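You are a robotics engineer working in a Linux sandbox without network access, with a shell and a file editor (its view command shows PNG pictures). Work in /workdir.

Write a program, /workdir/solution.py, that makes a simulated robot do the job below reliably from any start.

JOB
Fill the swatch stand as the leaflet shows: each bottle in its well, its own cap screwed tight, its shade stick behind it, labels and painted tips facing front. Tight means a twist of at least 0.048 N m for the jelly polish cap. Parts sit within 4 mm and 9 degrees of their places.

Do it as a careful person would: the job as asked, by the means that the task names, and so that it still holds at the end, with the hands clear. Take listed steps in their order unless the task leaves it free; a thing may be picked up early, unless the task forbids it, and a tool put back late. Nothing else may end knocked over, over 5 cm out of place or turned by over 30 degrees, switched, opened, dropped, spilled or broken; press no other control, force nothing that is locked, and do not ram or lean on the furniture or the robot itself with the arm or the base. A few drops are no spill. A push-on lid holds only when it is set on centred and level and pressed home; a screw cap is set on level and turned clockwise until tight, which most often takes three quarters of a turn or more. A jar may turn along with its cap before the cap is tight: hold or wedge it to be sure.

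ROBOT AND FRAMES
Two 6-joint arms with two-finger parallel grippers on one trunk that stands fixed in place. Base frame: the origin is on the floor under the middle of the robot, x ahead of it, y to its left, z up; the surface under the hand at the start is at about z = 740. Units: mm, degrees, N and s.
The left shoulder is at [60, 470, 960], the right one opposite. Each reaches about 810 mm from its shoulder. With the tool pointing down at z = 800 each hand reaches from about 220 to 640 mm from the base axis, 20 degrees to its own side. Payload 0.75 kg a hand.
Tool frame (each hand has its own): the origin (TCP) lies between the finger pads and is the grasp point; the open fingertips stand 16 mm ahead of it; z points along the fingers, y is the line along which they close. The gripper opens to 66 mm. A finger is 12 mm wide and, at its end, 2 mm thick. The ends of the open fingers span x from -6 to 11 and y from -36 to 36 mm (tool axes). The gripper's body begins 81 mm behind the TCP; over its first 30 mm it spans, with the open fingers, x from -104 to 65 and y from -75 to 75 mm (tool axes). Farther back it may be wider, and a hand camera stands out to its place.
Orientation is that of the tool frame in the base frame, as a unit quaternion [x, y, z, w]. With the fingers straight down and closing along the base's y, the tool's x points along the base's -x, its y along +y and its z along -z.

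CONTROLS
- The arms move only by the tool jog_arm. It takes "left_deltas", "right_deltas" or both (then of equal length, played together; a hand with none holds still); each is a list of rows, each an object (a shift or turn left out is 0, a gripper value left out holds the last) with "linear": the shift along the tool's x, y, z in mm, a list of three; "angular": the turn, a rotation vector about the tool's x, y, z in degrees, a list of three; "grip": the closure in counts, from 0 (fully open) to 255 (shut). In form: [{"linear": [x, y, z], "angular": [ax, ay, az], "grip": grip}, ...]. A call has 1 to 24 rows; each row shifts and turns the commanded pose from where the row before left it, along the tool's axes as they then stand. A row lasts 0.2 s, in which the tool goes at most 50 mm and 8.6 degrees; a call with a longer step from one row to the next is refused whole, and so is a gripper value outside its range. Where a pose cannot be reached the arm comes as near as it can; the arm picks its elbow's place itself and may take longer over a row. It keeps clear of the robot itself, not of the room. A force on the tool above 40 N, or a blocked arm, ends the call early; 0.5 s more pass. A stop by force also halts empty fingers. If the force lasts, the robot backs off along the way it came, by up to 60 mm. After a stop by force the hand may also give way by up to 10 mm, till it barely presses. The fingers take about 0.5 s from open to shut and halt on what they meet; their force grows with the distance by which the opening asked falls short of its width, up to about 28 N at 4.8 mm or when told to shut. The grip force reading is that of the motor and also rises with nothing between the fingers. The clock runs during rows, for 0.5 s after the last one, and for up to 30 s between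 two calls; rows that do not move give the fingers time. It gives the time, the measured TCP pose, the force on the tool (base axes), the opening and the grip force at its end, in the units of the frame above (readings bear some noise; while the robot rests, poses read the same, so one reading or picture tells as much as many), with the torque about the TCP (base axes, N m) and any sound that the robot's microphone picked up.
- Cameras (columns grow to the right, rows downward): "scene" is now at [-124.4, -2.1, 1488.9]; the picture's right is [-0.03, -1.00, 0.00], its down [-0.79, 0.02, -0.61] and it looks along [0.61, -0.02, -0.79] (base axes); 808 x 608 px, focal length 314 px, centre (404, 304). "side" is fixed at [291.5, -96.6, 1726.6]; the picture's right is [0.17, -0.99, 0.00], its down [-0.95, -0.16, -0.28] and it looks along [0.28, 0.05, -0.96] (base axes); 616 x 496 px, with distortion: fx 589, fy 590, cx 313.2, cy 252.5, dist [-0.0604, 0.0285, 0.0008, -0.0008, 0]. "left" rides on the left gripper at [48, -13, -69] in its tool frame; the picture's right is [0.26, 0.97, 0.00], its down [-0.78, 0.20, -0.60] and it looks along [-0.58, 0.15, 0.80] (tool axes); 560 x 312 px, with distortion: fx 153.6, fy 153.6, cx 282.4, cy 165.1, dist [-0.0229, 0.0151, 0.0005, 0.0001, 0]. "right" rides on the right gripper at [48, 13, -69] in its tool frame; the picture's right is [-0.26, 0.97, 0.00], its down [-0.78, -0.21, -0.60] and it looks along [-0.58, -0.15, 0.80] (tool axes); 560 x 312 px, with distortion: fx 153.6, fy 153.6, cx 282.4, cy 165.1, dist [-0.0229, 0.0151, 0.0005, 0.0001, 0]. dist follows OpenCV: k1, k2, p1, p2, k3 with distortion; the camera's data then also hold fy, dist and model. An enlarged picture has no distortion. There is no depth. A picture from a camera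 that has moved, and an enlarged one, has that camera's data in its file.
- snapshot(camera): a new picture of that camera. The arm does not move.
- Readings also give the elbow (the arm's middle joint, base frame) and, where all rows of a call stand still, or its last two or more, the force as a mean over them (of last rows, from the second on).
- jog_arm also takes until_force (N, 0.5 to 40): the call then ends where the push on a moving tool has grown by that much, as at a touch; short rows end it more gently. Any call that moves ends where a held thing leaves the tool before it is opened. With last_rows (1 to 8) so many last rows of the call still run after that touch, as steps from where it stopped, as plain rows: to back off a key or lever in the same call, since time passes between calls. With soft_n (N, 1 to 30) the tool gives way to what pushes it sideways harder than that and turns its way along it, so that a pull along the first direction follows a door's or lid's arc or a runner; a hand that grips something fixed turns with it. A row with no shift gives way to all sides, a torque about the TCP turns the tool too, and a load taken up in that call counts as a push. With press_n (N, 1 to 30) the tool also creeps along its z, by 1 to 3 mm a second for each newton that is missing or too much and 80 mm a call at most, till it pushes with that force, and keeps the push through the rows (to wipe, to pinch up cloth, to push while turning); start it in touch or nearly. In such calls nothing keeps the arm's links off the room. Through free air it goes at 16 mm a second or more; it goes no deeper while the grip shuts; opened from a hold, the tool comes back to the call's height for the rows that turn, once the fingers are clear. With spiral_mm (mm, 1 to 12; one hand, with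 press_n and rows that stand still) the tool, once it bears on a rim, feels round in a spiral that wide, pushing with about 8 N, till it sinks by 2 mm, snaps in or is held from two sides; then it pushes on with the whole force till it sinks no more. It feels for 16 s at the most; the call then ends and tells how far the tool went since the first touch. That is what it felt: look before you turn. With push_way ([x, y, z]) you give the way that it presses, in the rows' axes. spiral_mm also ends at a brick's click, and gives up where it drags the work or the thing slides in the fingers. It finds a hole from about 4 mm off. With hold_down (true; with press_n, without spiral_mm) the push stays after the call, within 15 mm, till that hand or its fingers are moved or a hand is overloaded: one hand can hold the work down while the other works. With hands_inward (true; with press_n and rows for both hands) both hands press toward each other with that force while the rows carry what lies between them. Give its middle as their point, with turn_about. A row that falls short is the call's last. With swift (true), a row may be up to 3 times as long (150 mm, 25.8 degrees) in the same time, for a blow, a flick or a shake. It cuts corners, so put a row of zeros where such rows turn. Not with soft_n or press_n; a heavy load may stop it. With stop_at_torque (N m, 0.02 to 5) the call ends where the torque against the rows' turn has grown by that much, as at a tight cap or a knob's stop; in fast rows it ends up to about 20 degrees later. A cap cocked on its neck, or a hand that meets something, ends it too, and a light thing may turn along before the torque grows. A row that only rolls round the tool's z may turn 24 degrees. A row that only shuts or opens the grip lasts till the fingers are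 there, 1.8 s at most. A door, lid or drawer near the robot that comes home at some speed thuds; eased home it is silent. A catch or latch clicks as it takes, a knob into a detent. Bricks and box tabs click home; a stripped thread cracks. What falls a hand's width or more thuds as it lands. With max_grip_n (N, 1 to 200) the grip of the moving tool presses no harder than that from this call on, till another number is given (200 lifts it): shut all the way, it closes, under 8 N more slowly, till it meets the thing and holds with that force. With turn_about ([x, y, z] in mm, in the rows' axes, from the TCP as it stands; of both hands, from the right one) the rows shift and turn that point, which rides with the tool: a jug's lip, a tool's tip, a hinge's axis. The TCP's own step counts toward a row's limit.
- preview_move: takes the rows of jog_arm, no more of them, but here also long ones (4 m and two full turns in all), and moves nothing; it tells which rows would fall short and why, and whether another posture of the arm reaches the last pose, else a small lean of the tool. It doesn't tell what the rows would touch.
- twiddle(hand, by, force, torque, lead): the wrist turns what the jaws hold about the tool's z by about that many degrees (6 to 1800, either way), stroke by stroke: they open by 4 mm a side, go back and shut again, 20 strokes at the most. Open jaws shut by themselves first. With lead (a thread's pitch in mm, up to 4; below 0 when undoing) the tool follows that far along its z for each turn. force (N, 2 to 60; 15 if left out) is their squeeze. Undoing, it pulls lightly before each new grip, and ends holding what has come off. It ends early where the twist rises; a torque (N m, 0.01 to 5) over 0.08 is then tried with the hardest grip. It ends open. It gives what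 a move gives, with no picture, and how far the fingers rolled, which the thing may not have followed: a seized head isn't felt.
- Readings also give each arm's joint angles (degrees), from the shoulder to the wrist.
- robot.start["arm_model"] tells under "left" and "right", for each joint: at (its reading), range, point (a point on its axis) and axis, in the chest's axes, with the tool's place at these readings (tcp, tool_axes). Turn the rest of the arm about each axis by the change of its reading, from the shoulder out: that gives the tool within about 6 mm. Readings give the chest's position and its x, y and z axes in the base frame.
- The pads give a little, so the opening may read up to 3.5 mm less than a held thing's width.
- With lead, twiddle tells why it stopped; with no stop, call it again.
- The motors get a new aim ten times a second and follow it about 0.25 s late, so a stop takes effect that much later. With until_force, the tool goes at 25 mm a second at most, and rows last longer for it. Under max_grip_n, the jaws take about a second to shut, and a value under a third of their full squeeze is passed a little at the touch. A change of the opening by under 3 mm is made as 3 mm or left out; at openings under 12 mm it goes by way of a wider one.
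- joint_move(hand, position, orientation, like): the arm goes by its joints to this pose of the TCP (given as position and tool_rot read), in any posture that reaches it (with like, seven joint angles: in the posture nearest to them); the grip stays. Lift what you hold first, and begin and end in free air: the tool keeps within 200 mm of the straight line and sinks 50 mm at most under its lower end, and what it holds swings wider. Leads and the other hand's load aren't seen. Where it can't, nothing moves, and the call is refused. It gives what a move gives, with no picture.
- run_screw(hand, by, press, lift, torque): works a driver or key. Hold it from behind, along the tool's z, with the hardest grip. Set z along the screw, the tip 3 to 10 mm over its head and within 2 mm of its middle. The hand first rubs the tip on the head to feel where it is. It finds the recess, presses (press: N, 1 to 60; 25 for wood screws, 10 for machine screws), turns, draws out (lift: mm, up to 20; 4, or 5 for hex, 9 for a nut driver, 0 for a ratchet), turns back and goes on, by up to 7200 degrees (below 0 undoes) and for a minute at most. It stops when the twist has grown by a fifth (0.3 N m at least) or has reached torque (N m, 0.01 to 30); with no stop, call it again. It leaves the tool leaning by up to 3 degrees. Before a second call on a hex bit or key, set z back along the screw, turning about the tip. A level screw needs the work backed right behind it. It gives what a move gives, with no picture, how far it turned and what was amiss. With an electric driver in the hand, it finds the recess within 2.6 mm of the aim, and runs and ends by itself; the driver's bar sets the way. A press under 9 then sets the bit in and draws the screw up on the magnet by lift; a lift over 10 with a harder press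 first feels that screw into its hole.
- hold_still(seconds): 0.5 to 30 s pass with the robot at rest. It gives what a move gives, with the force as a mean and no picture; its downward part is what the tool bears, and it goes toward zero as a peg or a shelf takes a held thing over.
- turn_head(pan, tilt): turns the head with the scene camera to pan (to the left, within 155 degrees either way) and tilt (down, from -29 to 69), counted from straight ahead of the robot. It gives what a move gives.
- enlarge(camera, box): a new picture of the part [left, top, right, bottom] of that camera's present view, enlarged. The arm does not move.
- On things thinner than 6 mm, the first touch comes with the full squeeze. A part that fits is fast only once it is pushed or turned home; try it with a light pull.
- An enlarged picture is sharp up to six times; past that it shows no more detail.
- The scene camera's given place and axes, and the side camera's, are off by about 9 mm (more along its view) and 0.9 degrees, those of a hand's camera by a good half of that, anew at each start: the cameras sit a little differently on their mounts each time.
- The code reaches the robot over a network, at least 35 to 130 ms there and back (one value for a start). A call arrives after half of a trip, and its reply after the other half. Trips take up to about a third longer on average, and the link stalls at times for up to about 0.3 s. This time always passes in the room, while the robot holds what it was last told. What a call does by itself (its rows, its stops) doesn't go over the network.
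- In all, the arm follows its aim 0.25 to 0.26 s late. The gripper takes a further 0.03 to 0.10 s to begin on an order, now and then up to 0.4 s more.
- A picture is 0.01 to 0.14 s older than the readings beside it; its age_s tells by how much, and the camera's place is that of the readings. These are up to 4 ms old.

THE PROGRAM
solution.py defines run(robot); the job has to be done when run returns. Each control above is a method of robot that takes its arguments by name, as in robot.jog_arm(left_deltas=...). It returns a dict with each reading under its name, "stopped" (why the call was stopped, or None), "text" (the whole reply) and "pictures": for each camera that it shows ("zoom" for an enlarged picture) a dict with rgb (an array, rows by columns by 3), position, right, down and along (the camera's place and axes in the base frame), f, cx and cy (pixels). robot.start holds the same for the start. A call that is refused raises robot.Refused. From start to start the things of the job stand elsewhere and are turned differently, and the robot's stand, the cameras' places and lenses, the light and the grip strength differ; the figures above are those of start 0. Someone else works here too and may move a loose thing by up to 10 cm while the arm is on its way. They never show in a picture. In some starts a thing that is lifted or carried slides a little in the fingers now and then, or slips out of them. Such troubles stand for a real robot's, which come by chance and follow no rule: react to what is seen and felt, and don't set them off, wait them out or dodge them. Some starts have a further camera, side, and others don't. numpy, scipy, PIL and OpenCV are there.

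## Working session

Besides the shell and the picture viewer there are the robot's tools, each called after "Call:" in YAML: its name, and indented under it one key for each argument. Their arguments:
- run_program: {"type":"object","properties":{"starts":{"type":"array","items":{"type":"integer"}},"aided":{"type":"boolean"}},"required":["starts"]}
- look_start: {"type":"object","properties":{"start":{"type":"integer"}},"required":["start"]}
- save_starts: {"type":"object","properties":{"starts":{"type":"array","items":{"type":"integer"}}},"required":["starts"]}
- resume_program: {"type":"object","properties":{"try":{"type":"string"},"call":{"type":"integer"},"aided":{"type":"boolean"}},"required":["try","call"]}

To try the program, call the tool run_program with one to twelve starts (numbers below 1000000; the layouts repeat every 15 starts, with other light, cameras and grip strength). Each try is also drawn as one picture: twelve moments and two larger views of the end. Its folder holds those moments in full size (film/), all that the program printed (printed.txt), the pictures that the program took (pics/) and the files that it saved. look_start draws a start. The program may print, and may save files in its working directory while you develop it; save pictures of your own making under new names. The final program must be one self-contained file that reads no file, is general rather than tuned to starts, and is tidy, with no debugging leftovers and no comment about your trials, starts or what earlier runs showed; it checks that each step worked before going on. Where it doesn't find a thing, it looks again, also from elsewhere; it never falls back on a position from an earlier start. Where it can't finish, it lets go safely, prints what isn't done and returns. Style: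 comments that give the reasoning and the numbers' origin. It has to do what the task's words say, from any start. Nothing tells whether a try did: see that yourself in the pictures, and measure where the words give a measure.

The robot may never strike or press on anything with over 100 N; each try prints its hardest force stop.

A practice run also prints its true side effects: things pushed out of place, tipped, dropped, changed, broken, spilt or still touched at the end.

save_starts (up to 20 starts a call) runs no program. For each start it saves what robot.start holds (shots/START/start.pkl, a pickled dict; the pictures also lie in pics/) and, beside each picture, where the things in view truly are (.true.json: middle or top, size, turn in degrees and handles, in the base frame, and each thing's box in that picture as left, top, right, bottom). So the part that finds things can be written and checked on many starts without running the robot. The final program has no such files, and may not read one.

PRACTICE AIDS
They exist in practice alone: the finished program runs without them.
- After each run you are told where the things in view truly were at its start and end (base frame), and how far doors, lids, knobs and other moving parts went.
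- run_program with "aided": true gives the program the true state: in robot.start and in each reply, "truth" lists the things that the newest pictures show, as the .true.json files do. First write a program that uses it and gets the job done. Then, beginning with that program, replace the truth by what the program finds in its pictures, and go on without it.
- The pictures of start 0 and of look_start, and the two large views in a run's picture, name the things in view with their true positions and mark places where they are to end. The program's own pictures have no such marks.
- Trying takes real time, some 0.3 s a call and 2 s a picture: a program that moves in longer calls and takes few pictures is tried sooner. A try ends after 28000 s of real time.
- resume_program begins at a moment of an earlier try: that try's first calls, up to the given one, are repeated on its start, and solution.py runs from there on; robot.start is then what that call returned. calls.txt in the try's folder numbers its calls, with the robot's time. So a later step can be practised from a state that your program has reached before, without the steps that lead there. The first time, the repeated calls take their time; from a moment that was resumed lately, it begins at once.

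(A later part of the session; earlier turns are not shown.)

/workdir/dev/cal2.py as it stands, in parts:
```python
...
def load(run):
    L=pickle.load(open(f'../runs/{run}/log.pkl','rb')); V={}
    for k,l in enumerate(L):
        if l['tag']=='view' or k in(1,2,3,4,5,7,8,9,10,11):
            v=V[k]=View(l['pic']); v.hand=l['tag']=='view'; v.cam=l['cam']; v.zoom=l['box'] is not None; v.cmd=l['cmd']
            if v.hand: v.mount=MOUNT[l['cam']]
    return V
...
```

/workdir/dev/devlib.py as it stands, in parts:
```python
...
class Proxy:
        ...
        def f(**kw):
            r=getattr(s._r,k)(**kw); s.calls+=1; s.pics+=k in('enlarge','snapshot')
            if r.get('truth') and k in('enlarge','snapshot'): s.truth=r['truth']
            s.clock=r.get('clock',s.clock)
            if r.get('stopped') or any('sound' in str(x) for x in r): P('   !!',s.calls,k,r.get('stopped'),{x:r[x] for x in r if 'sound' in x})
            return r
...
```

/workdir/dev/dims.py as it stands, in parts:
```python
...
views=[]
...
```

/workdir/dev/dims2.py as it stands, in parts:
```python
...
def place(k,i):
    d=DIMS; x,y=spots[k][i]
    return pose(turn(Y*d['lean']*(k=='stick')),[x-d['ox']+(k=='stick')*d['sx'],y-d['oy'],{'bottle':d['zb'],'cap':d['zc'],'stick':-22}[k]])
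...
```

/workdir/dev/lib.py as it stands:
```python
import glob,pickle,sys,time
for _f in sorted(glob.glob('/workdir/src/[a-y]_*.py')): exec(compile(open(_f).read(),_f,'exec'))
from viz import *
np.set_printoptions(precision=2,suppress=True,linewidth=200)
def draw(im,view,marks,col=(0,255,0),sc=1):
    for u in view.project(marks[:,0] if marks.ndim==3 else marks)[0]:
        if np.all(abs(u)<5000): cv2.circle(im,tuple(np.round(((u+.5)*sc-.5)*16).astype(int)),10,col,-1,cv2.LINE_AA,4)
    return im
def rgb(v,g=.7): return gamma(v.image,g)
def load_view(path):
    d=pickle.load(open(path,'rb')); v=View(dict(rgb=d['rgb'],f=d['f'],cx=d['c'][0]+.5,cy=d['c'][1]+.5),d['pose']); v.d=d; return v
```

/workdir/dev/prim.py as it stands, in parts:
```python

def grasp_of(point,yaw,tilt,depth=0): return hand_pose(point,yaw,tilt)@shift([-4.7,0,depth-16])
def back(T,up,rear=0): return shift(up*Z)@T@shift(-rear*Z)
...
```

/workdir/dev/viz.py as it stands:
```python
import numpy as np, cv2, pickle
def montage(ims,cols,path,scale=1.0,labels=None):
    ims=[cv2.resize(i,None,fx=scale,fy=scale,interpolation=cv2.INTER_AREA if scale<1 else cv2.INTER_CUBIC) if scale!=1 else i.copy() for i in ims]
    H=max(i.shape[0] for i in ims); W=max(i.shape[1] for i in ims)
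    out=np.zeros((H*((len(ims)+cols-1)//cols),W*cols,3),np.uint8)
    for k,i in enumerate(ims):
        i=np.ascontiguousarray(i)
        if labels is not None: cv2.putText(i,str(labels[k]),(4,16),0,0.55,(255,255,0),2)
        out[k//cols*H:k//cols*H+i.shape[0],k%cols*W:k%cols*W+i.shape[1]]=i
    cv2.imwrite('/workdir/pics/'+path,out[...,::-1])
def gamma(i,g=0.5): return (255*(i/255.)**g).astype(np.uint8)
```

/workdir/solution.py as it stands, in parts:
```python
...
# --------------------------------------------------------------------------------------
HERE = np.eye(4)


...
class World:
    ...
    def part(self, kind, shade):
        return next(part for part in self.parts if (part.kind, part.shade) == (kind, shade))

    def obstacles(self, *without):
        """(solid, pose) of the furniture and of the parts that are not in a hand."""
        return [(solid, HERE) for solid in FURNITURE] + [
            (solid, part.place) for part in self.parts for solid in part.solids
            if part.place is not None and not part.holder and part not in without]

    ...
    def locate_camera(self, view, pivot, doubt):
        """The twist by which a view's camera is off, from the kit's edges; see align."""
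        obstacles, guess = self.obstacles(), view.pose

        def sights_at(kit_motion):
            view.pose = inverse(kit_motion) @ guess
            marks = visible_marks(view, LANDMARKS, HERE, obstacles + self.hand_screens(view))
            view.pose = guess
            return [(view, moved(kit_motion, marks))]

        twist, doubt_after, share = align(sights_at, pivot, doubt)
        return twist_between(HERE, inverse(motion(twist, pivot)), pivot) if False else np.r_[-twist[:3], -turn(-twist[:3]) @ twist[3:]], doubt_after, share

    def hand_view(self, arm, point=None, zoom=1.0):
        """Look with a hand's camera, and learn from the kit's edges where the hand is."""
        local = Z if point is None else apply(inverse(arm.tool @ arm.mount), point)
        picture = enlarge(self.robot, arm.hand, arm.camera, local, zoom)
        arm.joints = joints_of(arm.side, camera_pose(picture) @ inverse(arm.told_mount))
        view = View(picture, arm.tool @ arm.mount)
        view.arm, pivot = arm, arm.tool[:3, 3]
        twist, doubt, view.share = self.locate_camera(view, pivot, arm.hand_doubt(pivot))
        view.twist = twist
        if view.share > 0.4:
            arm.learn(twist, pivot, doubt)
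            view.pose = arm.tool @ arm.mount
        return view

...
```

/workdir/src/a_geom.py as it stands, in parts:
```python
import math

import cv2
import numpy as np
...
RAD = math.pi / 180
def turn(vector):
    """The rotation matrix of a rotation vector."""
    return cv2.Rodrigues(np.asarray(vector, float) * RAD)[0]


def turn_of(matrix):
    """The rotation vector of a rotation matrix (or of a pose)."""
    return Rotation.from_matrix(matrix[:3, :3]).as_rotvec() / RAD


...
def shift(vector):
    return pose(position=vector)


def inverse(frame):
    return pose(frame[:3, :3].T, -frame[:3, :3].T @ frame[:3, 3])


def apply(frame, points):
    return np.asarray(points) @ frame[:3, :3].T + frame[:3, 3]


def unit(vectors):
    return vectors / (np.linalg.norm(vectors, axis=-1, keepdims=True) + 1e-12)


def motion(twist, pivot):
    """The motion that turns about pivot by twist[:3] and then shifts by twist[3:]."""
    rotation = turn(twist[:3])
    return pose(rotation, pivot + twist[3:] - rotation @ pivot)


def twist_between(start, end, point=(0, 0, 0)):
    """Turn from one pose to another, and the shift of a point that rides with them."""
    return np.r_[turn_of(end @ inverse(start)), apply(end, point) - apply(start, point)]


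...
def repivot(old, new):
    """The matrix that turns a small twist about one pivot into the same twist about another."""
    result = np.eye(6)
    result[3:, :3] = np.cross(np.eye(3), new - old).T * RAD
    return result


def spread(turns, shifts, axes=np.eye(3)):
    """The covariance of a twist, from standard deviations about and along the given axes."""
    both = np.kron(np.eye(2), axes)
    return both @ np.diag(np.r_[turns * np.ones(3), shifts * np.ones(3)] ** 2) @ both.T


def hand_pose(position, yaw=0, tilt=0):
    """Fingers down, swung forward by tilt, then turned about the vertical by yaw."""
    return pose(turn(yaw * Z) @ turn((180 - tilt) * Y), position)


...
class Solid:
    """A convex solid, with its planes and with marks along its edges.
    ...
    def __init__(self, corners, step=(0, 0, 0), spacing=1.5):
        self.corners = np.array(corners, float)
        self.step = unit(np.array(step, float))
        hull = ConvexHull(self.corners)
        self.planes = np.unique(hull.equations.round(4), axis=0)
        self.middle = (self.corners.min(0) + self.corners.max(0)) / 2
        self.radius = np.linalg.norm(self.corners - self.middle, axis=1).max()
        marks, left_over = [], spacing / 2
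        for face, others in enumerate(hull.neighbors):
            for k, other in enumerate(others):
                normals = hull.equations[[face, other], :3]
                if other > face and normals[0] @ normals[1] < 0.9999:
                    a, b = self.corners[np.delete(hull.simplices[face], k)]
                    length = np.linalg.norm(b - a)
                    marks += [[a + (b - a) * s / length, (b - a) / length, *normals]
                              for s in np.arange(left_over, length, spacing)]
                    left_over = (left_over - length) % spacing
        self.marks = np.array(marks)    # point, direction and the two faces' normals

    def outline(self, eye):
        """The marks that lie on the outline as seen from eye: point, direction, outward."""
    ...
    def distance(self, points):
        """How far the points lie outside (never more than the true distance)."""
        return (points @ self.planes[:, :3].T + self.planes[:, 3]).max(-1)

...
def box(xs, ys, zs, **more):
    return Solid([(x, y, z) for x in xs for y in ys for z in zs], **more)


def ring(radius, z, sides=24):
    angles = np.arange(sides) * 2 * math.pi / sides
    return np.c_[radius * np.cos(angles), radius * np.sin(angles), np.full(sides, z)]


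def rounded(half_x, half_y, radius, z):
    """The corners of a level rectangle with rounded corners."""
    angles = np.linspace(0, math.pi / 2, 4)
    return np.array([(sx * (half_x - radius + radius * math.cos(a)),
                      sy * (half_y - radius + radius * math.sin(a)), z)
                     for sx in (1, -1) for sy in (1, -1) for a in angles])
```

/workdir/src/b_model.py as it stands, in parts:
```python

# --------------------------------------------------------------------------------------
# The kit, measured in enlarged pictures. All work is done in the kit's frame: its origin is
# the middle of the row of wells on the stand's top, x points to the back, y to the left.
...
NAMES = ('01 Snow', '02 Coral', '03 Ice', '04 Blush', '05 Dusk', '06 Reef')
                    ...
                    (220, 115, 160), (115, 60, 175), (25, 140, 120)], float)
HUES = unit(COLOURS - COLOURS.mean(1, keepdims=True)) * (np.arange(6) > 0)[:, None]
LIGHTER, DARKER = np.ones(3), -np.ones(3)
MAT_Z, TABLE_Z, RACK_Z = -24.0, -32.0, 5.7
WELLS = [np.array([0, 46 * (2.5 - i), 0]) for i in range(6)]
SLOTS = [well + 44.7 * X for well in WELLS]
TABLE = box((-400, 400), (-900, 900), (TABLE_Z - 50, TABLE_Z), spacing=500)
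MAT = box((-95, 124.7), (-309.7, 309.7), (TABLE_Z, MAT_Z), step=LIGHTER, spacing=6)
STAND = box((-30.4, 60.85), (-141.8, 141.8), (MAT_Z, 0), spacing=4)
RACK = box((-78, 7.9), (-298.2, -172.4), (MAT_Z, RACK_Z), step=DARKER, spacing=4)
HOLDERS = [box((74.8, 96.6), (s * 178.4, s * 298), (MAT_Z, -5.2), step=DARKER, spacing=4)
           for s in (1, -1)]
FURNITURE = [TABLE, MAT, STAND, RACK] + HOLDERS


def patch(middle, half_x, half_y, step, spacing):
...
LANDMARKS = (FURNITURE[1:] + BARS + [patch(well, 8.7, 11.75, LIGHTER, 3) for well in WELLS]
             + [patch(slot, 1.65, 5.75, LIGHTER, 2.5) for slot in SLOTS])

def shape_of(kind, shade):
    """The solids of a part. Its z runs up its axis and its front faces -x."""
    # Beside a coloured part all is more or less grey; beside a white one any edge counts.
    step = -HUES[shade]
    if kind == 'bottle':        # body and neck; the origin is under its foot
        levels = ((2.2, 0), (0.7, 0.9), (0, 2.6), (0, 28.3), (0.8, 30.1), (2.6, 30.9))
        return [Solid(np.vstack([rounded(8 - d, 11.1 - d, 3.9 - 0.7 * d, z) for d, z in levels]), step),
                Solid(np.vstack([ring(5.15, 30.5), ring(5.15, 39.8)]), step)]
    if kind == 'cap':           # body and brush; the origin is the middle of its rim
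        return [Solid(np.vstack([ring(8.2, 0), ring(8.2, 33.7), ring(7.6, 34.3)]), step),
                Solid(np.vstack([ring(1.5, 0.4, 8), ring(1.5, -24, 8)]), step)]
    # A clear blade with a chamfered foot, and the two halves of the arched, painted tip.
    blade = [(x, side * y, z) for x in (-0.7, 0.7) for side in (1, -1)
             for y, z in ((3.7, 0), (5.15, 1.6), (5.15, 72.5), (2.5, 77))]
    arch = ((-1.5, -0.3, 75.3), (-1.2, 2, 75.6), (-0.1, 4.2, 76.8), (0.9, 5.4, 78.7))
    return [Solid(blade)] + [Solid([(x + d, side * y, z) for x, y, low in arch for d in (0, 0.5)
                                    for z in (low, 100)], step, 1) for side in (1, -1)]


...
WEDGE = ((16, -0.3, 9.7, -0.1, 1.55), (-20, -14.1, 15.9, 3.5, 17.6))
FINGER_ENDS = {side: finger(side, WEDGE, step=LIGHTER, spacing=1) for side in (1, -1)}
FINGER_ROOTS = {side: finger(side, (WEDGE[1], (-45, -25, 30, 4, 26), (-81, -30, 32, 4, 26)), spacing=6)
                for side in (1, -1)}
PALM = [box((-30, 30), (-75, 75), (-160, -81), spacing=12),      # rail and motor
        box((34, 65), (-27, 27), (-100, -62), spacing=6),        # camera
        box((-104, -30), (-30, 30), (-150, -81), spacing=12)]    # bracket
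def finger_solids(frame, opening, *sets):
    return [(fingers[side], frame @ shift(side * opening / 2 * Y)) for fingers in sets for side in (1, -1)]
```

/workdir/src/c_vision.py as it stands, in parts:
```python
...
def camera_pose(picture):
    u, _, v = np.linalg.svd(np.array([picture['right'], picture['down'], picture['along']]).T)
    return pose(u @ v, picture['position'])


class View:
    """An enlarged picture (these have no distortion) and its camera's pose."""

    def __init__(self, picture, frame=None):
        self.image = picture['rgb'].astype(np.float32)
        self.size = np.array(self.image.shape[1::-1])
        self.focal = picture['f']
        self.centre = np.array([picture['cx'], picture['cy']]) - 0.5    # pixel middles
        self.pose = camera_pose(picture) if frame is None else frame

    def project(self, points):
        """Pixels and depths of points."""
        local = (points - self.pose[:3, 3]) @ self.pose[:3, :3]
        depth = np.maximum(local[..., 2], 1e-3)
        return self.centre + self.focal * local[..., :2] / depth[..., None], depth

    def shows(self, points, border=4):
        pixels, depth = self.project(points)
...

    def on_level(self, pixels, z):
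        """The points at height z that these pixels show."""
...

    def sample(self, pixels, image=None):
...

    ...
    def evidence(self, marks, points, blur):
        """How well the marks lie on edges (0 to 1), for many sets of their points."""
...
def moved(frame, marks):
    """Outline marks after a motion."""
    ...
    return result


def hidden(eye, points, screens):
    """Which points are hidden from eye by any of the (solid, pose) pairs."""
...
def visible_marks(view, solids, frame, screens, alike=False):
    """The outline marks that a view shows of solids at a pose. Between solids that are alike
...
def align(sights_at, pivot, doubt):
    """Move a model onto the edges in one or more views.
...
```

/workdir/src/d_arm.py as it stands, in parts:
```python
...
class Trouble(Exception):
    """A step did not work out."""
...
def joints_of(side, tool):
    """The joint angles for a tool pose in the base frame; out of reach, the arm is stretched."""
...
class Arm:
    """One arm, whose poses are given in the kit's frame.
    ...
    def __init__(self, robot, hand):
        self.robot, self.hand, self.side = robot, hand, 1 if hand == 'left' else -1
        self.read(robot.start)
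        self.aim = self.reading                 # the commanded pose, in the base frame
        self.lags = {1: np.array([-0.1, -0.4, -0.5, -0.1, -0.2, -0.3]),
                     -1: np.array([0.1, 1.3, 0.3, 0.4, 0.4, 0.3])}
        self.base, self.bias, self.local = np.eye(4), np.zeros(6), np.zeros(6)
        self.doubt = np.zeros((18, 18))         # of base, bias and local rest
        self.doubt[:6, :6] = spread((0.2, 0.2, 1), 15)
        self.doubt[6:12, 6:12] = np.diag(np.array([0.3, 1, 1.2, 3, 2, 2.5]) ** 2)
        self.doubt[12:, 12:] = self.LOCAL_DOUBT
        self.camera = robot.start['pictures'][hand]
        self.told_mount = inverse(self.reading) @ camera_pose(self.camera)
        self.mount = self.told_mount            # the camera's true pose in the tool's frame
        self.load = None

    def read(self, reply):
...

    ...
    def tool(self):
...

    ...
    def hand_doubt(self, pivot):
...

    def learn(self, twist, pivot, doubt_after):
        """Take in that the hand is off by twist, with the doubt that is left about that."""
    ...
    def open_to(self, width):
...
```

```bash
cd /workdir; python - <<'E'
s=open('src/b_model.py').read()
a=s.index('def shape_of'); b=s.index('# ------',a)
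s=s[:a]+'''def level_at(point):
    """The height of what bears a thing that is put down over a point."""
    tops = [solid.corners[:, 2].max() for solid in FURNITURE
            if solid.distance(np.r_[point[:2], solid.middle[2]]) < 0]
    return max(tops, default=TABLE_Z)


def grid(xs, ys, zs):
    return np.array([(x, y, z) for x in xs for y in ys for z in zs], float)


def grasp_of(height, yaw, tilt, depth=2):
    """The tool's pose in a part's frame with the fingers' ends depth mm past the part's axis."""
    return hand_pose(height * Z, yaw, tilt) @ shift(depth * Z - PINCH)


# --------------------------------------------------------------------------------------
# The parts. A part's z runs up its axis and its front faces -x.
# --------------------------------------------------------------------------------------
class Part:
    """What each kind of part tells of itself:

    solids    its shape
    painted   the middle of its coloured body
    printed   points on its number, and the way in which that faces
    rests     the turns in which it can lie or stand on a level top, the usual one first
    seats     the holes in which it may stand; goal is the one where it belongs
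    grasps    (the tool's pose in its frame, its width there, a cost, whether it may be set
              into its goal so); with a positive tilt the camera is on the side of its foot
    entries   (a point of it, the height of the mouth that this has to enter)
    lift      how far it has to rise to be well clear of a seat
    """
    spins = [HERE]      # turns that leave it as it is

    def __init__(self, shade):
        self.shade, self.name = shade, f'{type(self).__name__.lower()} {NAMES[shade]}'
        self.place = None       # its pose in the kit's frame or, when held, in the tool's
        self.holder = None
        self.doubt = None       # of its pose in the hand, about the pinch

    @property
    def pose(self):
        return self.holder.tool @ self.place if self.holder else self.place

    def resting(self, rotation, point, over, level):
        """Its pose when it rests on a level top with a point of it over a place."""
        lowest = min((solid.corners @ rotation[2]).min() for solid in self.solids)
        return pose(rotation, np.r_[over[:2] - (rotation @ point)[:2], level - lowest])

    def is_at(self, seat):
        """Whether it stands in a seat. There it can't be more than a little out of true."""
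        if self.place is None or self.holder:
            return False
        miss = inverse(seat) @ self.place
        askew = np.linalg.norm(turn_of(miss)) if len(self.spins) == 1 else math.acos(min(miss[2, 2], 1)) / RAD
        return askew < 12 and np.linalg.norm(miss[:3, 3] * (1, 1, 0.6)) < 3.5


class Bottle(Part):
    """Body and neck; the origin is under its foot."""
    painted, lift = 18 * Z, 28
    printed = grid([-8], np.arange(-5, 5.1, 0.5), np.arange(16, 26.1, 0.5)), -X
    rests = [np.eye(3), turn(90 * Y), turn(-90 * Y), turn(90 * X), turn(-90 * X)]
    grasps = [(grasp_of(21, yaw, tilt), 16 if yaw % 180 else 22, yaw % 180 / 60, yaw == 0 and tilt >= 20)
              for yaw in (0, 90, 180, 270)
              for tilt in (-90, -70, -55, -25, 0, 12, 20, 28, 36, 44, 52, 60, 75, 90, 110)]
    entries = [(0 * Z, 0)]

    def __init__(self, shade):
        super().__init__(shade)
        levels = ((2.2, 0), (0.7, 0.9), (0, 2.6), (0, 28.3), (0.8, 30.1), (2.6, 30.9))
        body = [rounded(8 - inset, 11.1 - inset, 3.9 - 0.7 * inset, z) for inset, z in levels]
        self.solids = [Solid(np.vstack(corners), -HUES[shade])
                       for corners in (body, [ring(5.15, 30.5), ring(5.15, 39.8)])]
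        self.goal = shift(WELLS[shade] - 13 * Z)
        self.seats = [self.goal]


class Cap(Part):
    """Body and brush; the origin is the middle of its rim."""
    painted, lift = 15 * Z, 36
    printed = grid(np.arange(-4, 4.1, 0.5), np.arange(-4, 4.1, 0.5), [34.3]), Z
    rests = [turn(90 * Y), turn(180 * Y)]
    spins = [pose(turn(angle * Z)) for angle in range(0, 360, 15)]
    grasps = [(grasp_of(21, 0, tilt), 16.4, 0, 12 <= tilt <= 65)
              for tilt in (-90, -70, -55, 0, 12, 20, 28, 36, 44, 52, 58, 65, 75, 90, 110, 130)]
    entries = [(-24 * Z, 27), (0 * Z, 27)]

    def __init__(self, shade):
        super().__init__(shade)
        self.solids = [Solid(np.vstack(corners), -HUES[shade]) for corners in (
            [ring(8.2, 0), ring(8.2, 33.7), ring(7.6, 34.3)], [ring(1.5, 0.4, 8), ring(1.5, -24, 8)])]
        self.goal = shift(WELLS[shade] + 20 * Z)        # set on, its rim is at 22; tight, at 18
        self.seats = [self.goal] + [shift(hole) for hole in grid((-60.5, -10.5), (-190, -235, -280), [RACK_Z])]
        self.tight = False


class Stick(Part):
    """A clear blade and the two halves of an arched, painted tip; the origin is under its foot."""
    painted, lift = 88 * Z, 32
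    printed = grid([-0.7], np.arange(-4, 4.1, 0.4), np.arange(51, 63.1, 0.4)), -X
    rests = [turn(90 * Y), turn(-90 * Y)]
    grasps = [(grasp_of(87, 0, tilt, 3), 11, 0, tilt <= 68) for tilt in (28, 36, 44, 50, 56, 62, 68, 75)]
    entries = [(0 * Z, 0)]

    def __init__(self, shade):
        super().__init__(shade)
        blade = [(x, side * y, z) for x in (-0.7, 0.7) for side in (1, -1)
                 for y, z in ((3.7, 0), (5.15, 1.6), (5.15, 73.5), (2.5, 78))]
        arch = ((-1.5, -0.3, 76.3), (-1.2, 2, 76.6), (-0.1, 4.2, 77.8), (0.9, 5.4, 79.7))
        halves = [[(x + d, side * y, z) for x, y, low in arch for d in (0, 0.5) for z in (low, 101)]
                  for side in (1, -1)]
        self.solids = [Solid(blade)] + [Solid(half, -HUES[shade], 1) for half in halves]
        self.goal = shift(SLOTS[shade] - 18 * Z)
        # In the holders the sticks lean forward by their play.
        self.seats = [self.goal] + [pose(turn(-2.3 * Y), (84.3, side * y, -22))
                                    for side in (1, -1) for y in (195, 238, 281)]


'''+s[b:]
# the hand goes before the parts
a=s.index('# --------------------------------------------------------------------------------------\n# The hand, in'); hand=s[a:]; s=s[:a]
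k=s.index('def grasp_of')
hand=hand.replace("FINGER_ENDS = {","PINCH = np.array([4.7, 0, 16])      # the middle between their ends\nFINGER_ENDS = {")
s=s[:k]+hand.rstrip()+'\n\n\n'+s[k:]
s=s.rstrip()+'\n'
s=s.replace("MAT_Z, TABLE_Z, RACK_Z =","HERE = np.eye(4)\nMAT_Z, TABLE_Z, RACK_Z =")
s=s.replace("HUES = unit(","# The colours less their grey. Beside a coloured part its hue fades; beside a white one any\n# edge counts.\nHUES = unit(")
s=s.replace("FURNITURE = [TABLE, MAT, STAND, RACK] + HOLDERS\n","FURNITURE = [TABLE, MAT, STAND, RACK] + HOLDERS\nLEAFLET = box((145, 400), (-450, 450), (TABLE_Z, 330), spacing=500)     # it stands somewhere in here\n")
open('src/b_model.py','w').write(s)

s=open('src/a_geom.py').read()
s=s.replace("""        self.marks = np.array(marks)    # point, direction and the two faces' normals
""","""        self.marks = np.array(marks)    # point, direction and the two faces' normals
        self.points = np.vstack([self.corners, self.marks[::math.ceil(4 / spacing), 0]])
""")
s=s.replace("def inverse(frame):","def above(frame, height):\n    return shift(height * Z) @ frame\n\n\ndef inverse(frame):")
open('src/a_geom.py','w').write(s)

s=open('src/c_vision.py').read()
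a=s.index('class View:'); b=s.index('    def project')
s=s[:a]+'''def enlarge(robot, camera, point, focal):
    """An enlarged picture of about that focal length round a point in the camera's frame."""
    whole = robot.start['pictures'][camera]
    size = np.array(whole['rgb'].shape[1::-1])
    span = size / np.clip(focal / whole['f'], 1, 6)
    middle = whole['f'] * point[:2] / max(point[2], 1) + (whole['cx'], whole['cy'])
    corner = np.clip(middle - span / 2, 0, size - span)
    corners = [int(value) for value in (*corner, *(corner + span))]
    return robot.enlarge(camera=camera, box=corners)['pictures']['zoom']


class View:
    """An enlarged picture (these have no distortion) and its camera's pose. grey is the colour
    of the bare table in this camera, by which its cast and brightness are evened out."""
    TABLE_GREY = 150

    def __init__(self, picture, frame, grey=TABLE_GREY, arm=None):
        self.image = (picture['rgb'] * (self.TABLE_GREY / grey)).astype(np.float32)
        self.size = np.array(self.image.shape[1::-1])
        self.focal = picture['f']
        self.centre = np.array([picture['cx'], picture['cy']]) - 0.5    # pixel middles
        self.pose, self.arm = frame, arm

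    @cached_property
    def shades(self):
        """For each pixel the number of its shade; 0 for grey and white, -1 for other colours."""
        smooth = cv2.GaussianBlur(self.image, (0, 0), 0.8)
        grey = smooth.mean(2)
        chroma = np.linalg.norm(smooth - grey[..., None], axis=2)
        hues = smooth @ HUES.T.astype(np.float32)
        # The navy stand has the hue of Ice, but under an eighth of the table's grey in chroma.
        return np.select([(hues.max(2) > 0.9 * chroma) & (chroma > 0.16 * self.TABLE_GREY),
                          chroma < 0.15 * grey], [hues.argmax(2), 0], -1)

'''+s[b:]
open('src/c_vision.py','w').write(s)
s=open('src/a_geom.py').read()
s=s.replace("import math\n","import math\nfrom functools import cached_property\n")
open('src/a_geom.py','w').write(s)

s=open('src/d_arm.py').read()
s=s.replace("""        self.camera = robot.start['pictures'][hand]
        self.told_mount = inverse(self.reading) @ camera_pose(self.camera)
""","""        self.told_mount = inverse(self.reading) @ camera_pose(robot.start['pictures'][hand])
""").replace("        self.load = None\n","        self.grey = View.TABLE_GREY\n        self.load = None\n")
open('src/d_arm.py','w').write(s)
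E
cat > src/e_world.py <<'E'


# --------------------------------------------------------------------------------------
# What the robot knows of the table, and how it looks at it
# --------------------------------------------------------------------------------------
FLIP = pose(turn(180 * Z))
KIT_SEEN = 0.4      # the least share of the kit's outline on edges with which a fit is trusted


class World:
    def __init__(self, robot):
        self.robot = robot
        self.arms = [Arm(robot, 'left'), Arm(robot, 'right')]
        self.parts = [kind(shade) for kind in (Bottle, Cap, Stick) for shade in range(6)]
        self.head = None                # the scene camera's pose
        self.grey = View.TABLE_GREY     # and the table's colour in it
        self.clutter = []

    def obstacles(self, *without):
        """(solid, pose) of the furniture and of the parts that are not in a hand."""
        return [(solid, HERE) for solid in FURNITURE] + [
            (solid, part.place) for part in self.parts for solid in part.solids
            if part.place is not None and not part.holder and part not in without]

    def screens(self, view, *without):
        """(solid, pose) of all that may be in a view's way."""
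        screens = self.obstacles(*without)
        for arm in self.arms:
            screens += finger_solids(arm.tool, arm.opening, FINGER_ENDS, FINGER_ROOTS)
            if arm is not view.arm:
                screens += [(solid, arm.tool) for solid in PALM]
            if arm.load and arm.load not in without:
                screens += [(solid, arm.load.pose) for solid in arm.load.solids]
        return screens

    # ---- the kit
    def locate_camera(self, view, pivot, doubt):
        """The twist by which a view's camera is off, from the kit's edges; see align."""
        screens, guess = self.screens(view), view.pose

        def sights_at(kit_motion):
            view.pose = inverse(kit_motion) @ guess
            marks = visible_marks(view, LANDMARKS, HERE, screens)
            view.pose = guess
            return [(view, moved(kit_motion, marks))]

        twist, doubt_after, view.share = align(sights_at, pivot, doubt)
        return twist_between(HERE, inverse(motion(twist, pivot)), pivot), doubt_after

    def hand_view(self, arm, point=None, focal=0):
        """Look with a hand's camera, and learn from the kit's edges where the hand is."""
        local = Z if point is None else apply(inverse(arm.tool @ arm.mount), point)
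        picture = enlarge(self.robot, arm.hand, local, focal)
        arm.joints = joints_of(arm.side, camera_pose(picture) @ inverse(arm.told_mount))
        view, pivot = View(picture, arm.tool @ arm.mount, arm.grey, arm), arm.tool[:3, 3]
        twist, doubt = self.locate_camera(view, pivot, arm.hand_doubt(pivot))
        if view.share > KIT_SEEN:
            arm.learn(twist, pivot, doubt)
            view.pose = arm.tool @ arm.mount
        return view

    def scene_view(self, point, focal):
        picture = enlarge(self.robot, 'scene', apply(inverse(self.head), point), focal)
        return View(picture, self.head, self.grey)

    def find_kit(self):
        """Find the kit anywhere on the table before the robot, and set the frames by it."""
        picture = enlarge(self.robot, 'scene', Z, 600)
        told = camera_pose(picture)
        view = View(picture, above(told, TABLE_Z - 740), self.grey)     # the table is at about 740
        marks = visible_marks(view, FURNITURE[1:], shift(550 * X), [])[::3]
        places, best = grid(np.arange(380, 720, 6), np.arange(-260, 260, 6), [0]), (0, None)
        for yaw in range(-30, 31, 2):
            turned = moved(pose(turn(yaw * Z)) @ shift(-550 * X), marks)
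            fits = view.evidence(moved(shift(550 * X), turned), turned[:, 0] + places[:, None], 2.5).mean(1)
            if fits.max() > best[0]:
                best = fits.max(), pose(turn(yaw * Z), places[fits.argmax()])
        view.pose = inverse(best[1]) @ view.pose
        # The camera's told pose is off by about 9 mm and 0.9 degrees.
        lever = repivot(view.pose[:3, 3], 0 * Z)
        twist, _ = self.locate_camera(view, 0 * Z, lever @ spread(0.7, 8) @ lever.T + spread((0.1, 0.1, 1), 4))
        if view.share < 0.6:
            raise Trouble('the kit is not in sight')
        view.pose = motion(twist, 0 * Z) @ view.pose
        if self.head is None:
            kit = told @ inverse(view.pose)
            change = inverse(pose(turn(turn_of(kit) * Z), kit[:3, 3]))      # the kit is level
            bare = view.project(grid(range(-200, -110, 10), range(-200, 200, 10), [TABLE_Z]))[0]
            self.grey = np.median(view.sample(bare), 0)
        else:       # the robot stands fixed, so it is the kit that has slid
            slide = view.pose @ inverse(self.head)
            change = pose(turn(turn_of(slide) * Z), slide[:3, 3] * (1, 1, 0))
            change = change if np.linalg.norm(twist_between(HERE, change) * (5, 5, 5, 1, 1, 1)) > 6 else HERE
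        self.head = view.pose
        for arm in self.arms:
            arm.base = change @ arm.base
            arm.doubt[:6, :6] += spread((0, 0, 0.3), (2, 2, 0))
        self.find_clutter(View(picture, self.head, self.grey))

    def find_clutter(self, view):
        """Fence in the big coloured things beside the kit. On the side that faces the camera,
        which is the kit's side, their outline in the picture is their outline on the table."""
        ground = view.on_level(np.dstack(np.meshgrid(*map(np.arange, view.size))), TABLE_Z)
        beside = (abs(ground[..., 1]) > 312) | (ground[..., 0] < -97)
        near = (abs(ground[..., 1]) < 560) & (ground[..., 0] > -260) & (ground[..., 0] < 150)
        coloured = ((view.shades != 0) & beside & near).astype(np.uint8)
        coloured = cv2.morphologyEx(coloured, cv2.MORPH_OPEN, np.ones((17, 17)))    # 27 mm: no part
        count, labels = cv2.connectedComponents(coloured)
        self.clutter = []
        for label in range(1, count):
            outline = cv2.convexHull(ground[labels == label][:, :2].astype(np.float32))
            outline = cv2.approxPolyDP(outline, 2, True)[:, 0]
            self.clutter.append(Solid([(x, y, z) for x, y in outline for z in (TABLE_Z, 60)], spacing=6))

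    def calibrate_camera(self, arm):
        """Find the camera's true place on the hand from the fingers' outlines at three openings,
        and the table's colour. The hand must be over the bare table."""
        shots, told = [], []
        for width in (20, 40, 66):
            arm.open_to(width)
            picture = enlarge(self.robot, arm.hand, apply(inverse(arm.mount), 5 * Z), 340)
            told.append(twist_between(arm.told_mount, inverse(arm.reading) @ camera_pose(picture)))
            shots.append((View(picture, arm.mount), arm.opening))
        arm.told_mount = motion(np.mean(told, 0), arm.told_mount[:3, 3]) @ arm.told_mount
        arm.grey = np.percentile(picture['rgb'].reshape(-1, 3), 75, axis=0)

        def sights_at(error):
            sights = []
            for view, opening in shots:
                marks = np.concatenate([visible_marks(view, [solid], frame, [])
                                        for solid, frame in finger_solids(error, opening, FINGER_ENDS)])
                sights.append((view, marks[apply(inverse(error), marks[:, 0])[:, 2] > -19]))
            return sights

        pivot = arm.mount[:3, 3]
        twist, _, share = align(sights_at, pivot, spread(1.0, (4, 4, 8), arm.mount[:3, :3]))
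        if share > 0.7:
            arm.mount = inverse(motion(twist, pivot)) @ arm.mount
        return share > 0.7

    # ---- the parts
    def fit(self, part, view, guess, pivot, doubt):
        """Refine a guess of a part's pose, whose twist about pivot has that covariance.
        Gives the pose, the doubt that is left and the share of the outline that was found."""
        screens = self.screens(view, part)
        twist, doubt, share = align(
            lambda error: [(view, visible_marks(view, part.solids, error @ guess, screens, True))], pivot, doubt)
        return motion(twist, pivot) @ guess, doubt, share

    def fit_at_rest(self, part, view, guess, slack=1.0):
        """Refine a guess of the pose of a part that stands in a seat or rests on a level top."""
        if any(np.linalg.norm((seat - guess)[:3, 3]) < 4 for seat in part.seats):
            pivot, doubt = guess[:3, 3], spread((1, 2, 3), (0.8, 0.8, 0.5))     # a seat's play
        else:
            lean = 0.5 if guess[2, 2] > 0.9 else 2
            pivot, doubt = apply(guess, part.painted), spread((lean, lean, 7), (3, 3, 0.6))
        doubt = doubt * slack ** 2 + (view.arm.hand_doubt(pivot) if view.arm else 0)
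        found, _, share = self.fit(part, view, guess, pivot, doubt)
        return found, share

    def number(self, part, view, frame):
        """The brightness at the points of a part's number, or None where that isn't in sight."""
        points, eye = apply(frame, part.printed[0]), view.pose[:3, 3]
        if (unit(eye - points[0]) @ frame[:3, :3] @ part.printed[1] < 0.3 or not view.shows(points).all()
                or hidden(eye, points, self.screens(view, part)).mean() > 0.3):
            return None
        return view.sample(view.project(points)[0]).mean(1)

    def ink(self, part, view, frame):
        """How deep the strokes are where a part's number should be (0 to 1), or None."""
        values = self.number(part, view, frame)
        if values is None:
            return None
        picture = values.reshape(len(np.unique(part.printed[0][:, 1])), -1)
        paper = cv2.morphologyEx(picture, cv2.MORPH_CLOSE, np.ones((7, 7)))
        return float(np.percentile(1 - picture / np.maximum(paper, 1), 85))

    def right_way_round(self, part, view, frame):
        """A bottle has the same outline from behind: turn its pose round if the label says so."""
        if isinstance(part, Bottle):
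            front, back = self.ink(part, view, frame), self.ink(part, view, frame @ FLIP)
            if front is not None and front < INK or back is not None and back > INK:
                return frame @ FLIP
        return frame

    def paint(self, part, view):
        """Where a view has a part's colour, leaving out the other parts that are known."""
        mask = view.shades == part.shade
        if not part.shade:
            mask &= view.image.mean(2) > 0.6 * View.TABLE_GREY      # the mat has half of it
        mask = mask.astype(np.float32)
        for other in self.parts:
            if other is not part and other.place is not None and not other.holder and other.shade == part.shade:
                for solid in other.solids:
                    corners = view.project(apply(other.place, solid.corners))[0].clip(-9999, 9999)
                    cv2.fillConvexPoly(mask, cv2.convexHull(corners.round().astype(np.int32)), 0)
        return mask

    def rims(self, part, view, frame, screens):
        """Pixels 1.3 mm inside and outside of the outline of a part's painted solids."""
        solids = part.solids[1:] if isinstance(part, Stick) else part.solids
        marks = visible_marks(view, solids, frame, screens, True)
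        pixels, normals = view.normals(marks)
        offsets = normals * 1.3 * view.focal / view.project(marks[:, :1])[1]
        return pixels - offsets, pixels + offsets

    def merit(self, part, view, mask, frame, share):
        """How sure it is (0 to 1) that a part is at a fitted pose."""
        inside = self.rims(part, view, frame, self.screens(view, part))[0]
        if len(inside) < 25 or not view.shows(apply(frame, part.painted), 20):
            return 0.0
        merit = share * view.sample(inside, mask).mean()
        # Grey is everywhere, and a blade is all but invisible, so these need their number.
        if isinstance(part, Stick) or (isinstance(part, Cap) and not part.shade):
            inks = [ink for turned in (HERE, FLIP) if (ink := self.ink(part, view, frame @ turned)) is not None]
            merit *= 0.4 if inks and max(inks) < INK else 1
        return merit

    def guesses(self, part, view, mask):
        """The likeliest poses of a part at rest under the blobs of its colour."""
        scale = view.focal / np.linalg.norm(view.pose[:3, 3] - view.on_level(view.size / 2, MAT_Z))
        if not part.shade:      # white is what is lighter than its surroundings
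            grey = view.image.mean(2)
            mask = mask * (cv2.morphologyEx(grey, cv2.MORPH_TOPHAT, np.ones((int(30 * scale),) * 2)) > 20)
        blobs = cv2.GaussianBlur(mask, (0, 0), 5 * scale) - cv2.blur(mask, (int(60 * scale),) * 2)
        peaks = np.argwhere((blobs > 0.15) & (blobs == cv2.dilate(blobs, np.ones((int(14 * scale),) * 2))))
        nudges = grid(range(-6, 7, 2), range(-6, 7, 2), [0])[:, None, :2] * scale
        fences, guesses = self.clutter + [LEAFLET], []
        for pixel in peaks[np.argsort(-blobs[tuple(peaks.T)])][:, ::-1]:
            screens, poses = self.screens(view, part), []
            for rest in part.rests:
                for level in (TABLE_Z, MAT_Z, 0, RACK_Z):
                    height = apply(part.resting(rest, part.painted, Z, level), part.painted)[2]
                    over = view.on_level(pixel, height)
                    if level_at(over) == level and min(fence.distance(over) for fence in fences) > 0:
                        poses += [(part.resting(turn(yaw * Z) @ rest, part.painted, over, level), height)
                                  for yaw in range(0, 360, 15)]
            for frame, height in poses:
                inside, outside = self.rims(part, view, frame, screens)
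                if len(inside) >= 25:
                    fits = (view.sample(inside + nudges, mask) - view.sample(outside + nudges, mask)).mean(1)
                    nudge = view.on_level(pixel + nudges[fits.argmax(), 0], height) - view.on_level(pixel, height)
                    guesses.append((fits.max(), shift(nudge) @ frame))
        return [frame for _, frame in sorted(guesses, key=lambda guess: -guess[0])[:8]]

    def search(self, part, views, anywhere, last=None):
        """Look for a part in its seats and where it last was, or else anywhere in the views."""
        best = (FOUND, None)
        for view in views:
            mask = self.paint(part, view)
            if anywhere:
                guesses = self.guesses(part, view, mask)
            else:
                guesses = [seat for seat in part.seats if not any(
                    other.is_at(seat) for other in self.parts if other is not part)]
                guesses += [] if last is None else [last]
            for guess in guesses:
                if self.merit(part, view, mask, guess, 1) > FOUND / 3:
                    found, share = self.fit_at_rest(part, view, guess)
                    merit = self.merit(part, view, mask, found, share)
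                    if merit > best[0]:
                        best = merit, self.right_way_round(part, view, found)
        part.merit = best[0]
        part.place = best[1]
E
sed -i 's/^KIT_SEEN = .*/&\nFOUND = 0.35        # the least merit of a part that counts as found\nINK = 0.15          # strokes at least this deep are print/' src/e_world.py
cd dev; cat > s3.py <<'E'
from lib import *
D={int(f.split('start')[1].split('/')[0]):pickle.load(open(f,'rb')) for f in sorted(glob.glob('../runs/015_*/scene.pkl'))}
class Fake:
    def __init__(s,d): s.d=d; s.start=pickle.load(open('../shots/0/start.pkl','rb')); s.start['pictures']['scene']=d['whole']
    def enlarge(s,**k): return {'pictures':{'zoom':s.d['wide']}}
def make(k):
    d=D[k]; w=World(Fake(d))
    for a in w.arms: a.joints=joints_of(a.side,hand_pose([300,a.side*400,1000]))
    w.find_kit(); views=[]
    for n in 'LMR':
        v=View(d[n],w.head,w.grey); t,_=w.locate_camera(v,0*Z,spread((.1,.1,.1),.7)); v.pose=motion(t,0*Z)@v.pose; views.append(v)
    return w,views
if __name__=='__main__':
  ims=[]
  for k in D if len(sys.argv)<2 else map(int,sys.argv[1:]):
    t0=time.time(); w,views=make(k); d=D[k]; t1=time.time()
    o=np.array([583.5 if k%15 in(3,12,13,14) else 533.5,-98 if k%15==11 else -48,772])
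    for anywhere in (False,True):
        for p in w.parts[::-1] if not anywhere else w.parts:
            if p.place is None: w.search(p,views,anywhere)
    print(k,'kit err',(inverse(w.arms[0].base)[:3,3]-o).round(),turn_of(w.arms[0].base).round(1),w.grey.round(),[round(v.share,2) for v in views],'t %.1f %.1f'%(t1-t0,time.time()-t1),'merits',''.join('%d'%min(9,p.merit*10) if p.place is not None else '-' for p in w.parts))
    tb=[t for t in d['truth'] if 'bottle' in t['name']]; s=''
    for p,t in zip(w.parts,tb):
        if p.place is not None:
            e=apply(p.place,20*Z)+o-t['centre']; y=(math.atan2(p.place[1,0],p.place[0,0])/RAD-90-t['yaw']+180)%360-180
            v=views[0]; s+=' (%.0f %.0f %.0f; %.0f; %s)'%(*e,y,'/'.join('%.2f'%i if i is not None else '-' for i in (w.ink(p,v,p.place),w.ink(p,v,p.place@FLIP))))
    print('  ',s)
    v=View(d['wide'],w.head,w.grey); im=rgb(v).copy()
    for c in w.clutter: draw(im,v,c.points[c.points[:,2]<0],(255,0,0))
    for p in w.parts:
        if p.place is not None: draw(im,v,visible_marks(v,p.solids,p.place,[])[::3])
    ims.append(im[150:420])
  montage(ims[-4:],2,'a.png')
E
python s3.py
```

```text
100 kit err [-20.   6. -14.] [ 0.   0.  -1.2] [156. 162. 167.] [0.96, 0.94, 0.89] t 11.0 47.4 merits 574656998966997988
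    (-0 0 0; -1; 0.73/-) (-0 0 -0; 178; -/-) (0 0 -0; -20; 0.68/-) (-0 0 -0; -1; 0.76/-) (-0 0 -0; -1; -/0.02) (-0 0 -0; 1; 0.73/-)
101 kit err [ 21. -10. -17.] [0.  0.  0.8] [144. 148. 156.] [0.95, 0.94, 0.9] t 7.1 31.6 merits 598766998966997987
    (-1 -0 0; -0; 0.61/-) (-0 0 -0; 2; 0.65/-) (9 3 -9; 4; -/-) (-0 0 -0; 1; 0.67/-) (0 0 -0; 3; 0.62/-) (-0 0 -0; 2; 0.68/-)
102 kit err [-4. -2. 13.] [ 0.   0.  -0.2] [144. 145. 148.] [0.97, 0.97, 0.92] t 7.7 25.3 merits 696746997965998988
    (0 0 -0; -3; 0.57/-) (-0 0 0; -1; 0.43/-) (0 0 -0; 1; 0.57/-) (-0 0 -0; -3; 0.59/-) (-0 0 -0; 4; -/-) (-0 0 -0; 1; 0.54/-)
103 kit err [ 5. -1. -2.] [0.  0.  0.3] [147. 146. 140.] [0.96, 0.97, 0.9] t 7.3 26.1 merits 696655997965898988
    (-0 0 -0; -4; 0.63/-) (-0 0 -0; -2; 0.61/-) (0 0 -0; 0; 0.60/-) (-0 0 -0; 1; 0.63/-) (1 0 -0; 10; -/0.08) (-1 0 -0; 5; 0.45/-)
104 kit err [  1.   5. -13.] [ 0.  0. -0.] [148. 150. 155.] [0.99, 0.96, 0.93] t 9.6 26.5 merits 69-767997965897986
    (-0 0 0; -2; 0.56/-) (-0 0 -0; -3; 0.55/-) (-0 0 -0; -1; 0.56/-) (0 0 -0; 5; 0.52/-) (-1 0 -0; 175; -/-)
105 kit err [-14.  -7.  -7.] [ 0.   0.  -0.1] [131. 139. 150.] [0.95, 0.95, 0.92] t 8.2 39.7 merits 595655898967897888
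    (-0 0 -0; -4; 0.80/-) (-0 0 -0; 1; 0.77/-) (-0 0 -0; -4; 0.76/-) (-0 -0 -0; -2; -/-) (-0 0 -0; 5; 0.74/-) (-1 0 -0; 3; 0.77/-)
106 kit err [ 7.  0. -8.] [ 0.   0.  -0.8] [148. 143. 140.] [0.95, 0.94, 0.92] t 8.6 33.0 merits 495653997955898987
    (-0 0 0; 1; 0.51/-) (-0 0 -0; -2; 0.48/-) (0 0 0; 3; 0.35/-) (-0 0 -0; 2; 0.48/-) (0 0 -0; 4; 0.46/-) (-0 0 -0; -27; 0.50/-)
109 kit err [ -5.   4. -10.] [ 0.   0.  -0.5] [142. 144. 146.] [0.96, 0.96, 0.91] t 7.7 33.7 merits 694655998966897988
    (12 -415 -9; -95; -/-) (-0 0 -0; 0; 0.71/-) (0 0 -0; -18; 0.67/-) (-0 0 -0; -0; 0.74/-) (0 0 -0; 0; 0.67/-) (-0 0 -0; 3; 0.71/-)
110 kit err [ 4.  3. -5.] [ 0.   0.  -0.9] [156. 149. 150.] [0.94, 0.93, 0.87] t 7.1 23.6 merits 696755997965997888
    (12 -415 -9; -95; -/-) (-0 0 -0; -178; -/-) (0 0 -0; -3; 0.55/-) (-0 0 -0; -0; 0.58/-) (0 0 -0; 2; 0.50/-) (-0 0 -0; 2; 0.54/-)
111 kit err [ 5. -1.  6.] [0.  0.  0.9] [145. 147. 150.] [0.96, 0.94, 0.89] t 7.5 26.5 merits 595645998966998888
    (0 0 -0; -4; 0.73/-) (-0 0 -0; -0; 0.67/-) (0 0 -0; -1; 0.69/-) (-0 0 -0; 0; 0.73/-) (0 0 -0; -3; 0.50/-) (-0 0 -0; 3; 0.71/-)
112 kit err [18.  8.  3.] [0.  0.  0.1] [159. 161. 165.] [0.97, 0.96, 0.93] t 8.1 31.6 merits 493645997955988887
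    (-0 0 0; 0; 0.50/-) (8 2 -9; -3; -/-) (-0 -0 -0; -3; -/-) (-0 0 -0; -0; 0.48/-) (11 3 -12; 8; -/0.14) (-1 0 -0; 5; 0.43/-)
113 kit err [ -2. -21. -10.] [0.  0.  0.9] [156. 155. 156.] [0.97, 0.95, 0.93] t 8.2 27.6 merits 696666998766897987
    (12 -415 -9; -95; -/-) (-0 0 0; -1; -/0.03) (0 0 -0; -1; 0.54/-) (-0 0 -0; 1; 0.55/-) (-0 0 -0; 4; 0.52/-) (-0 0 -0; 1; 0.54/-)
```

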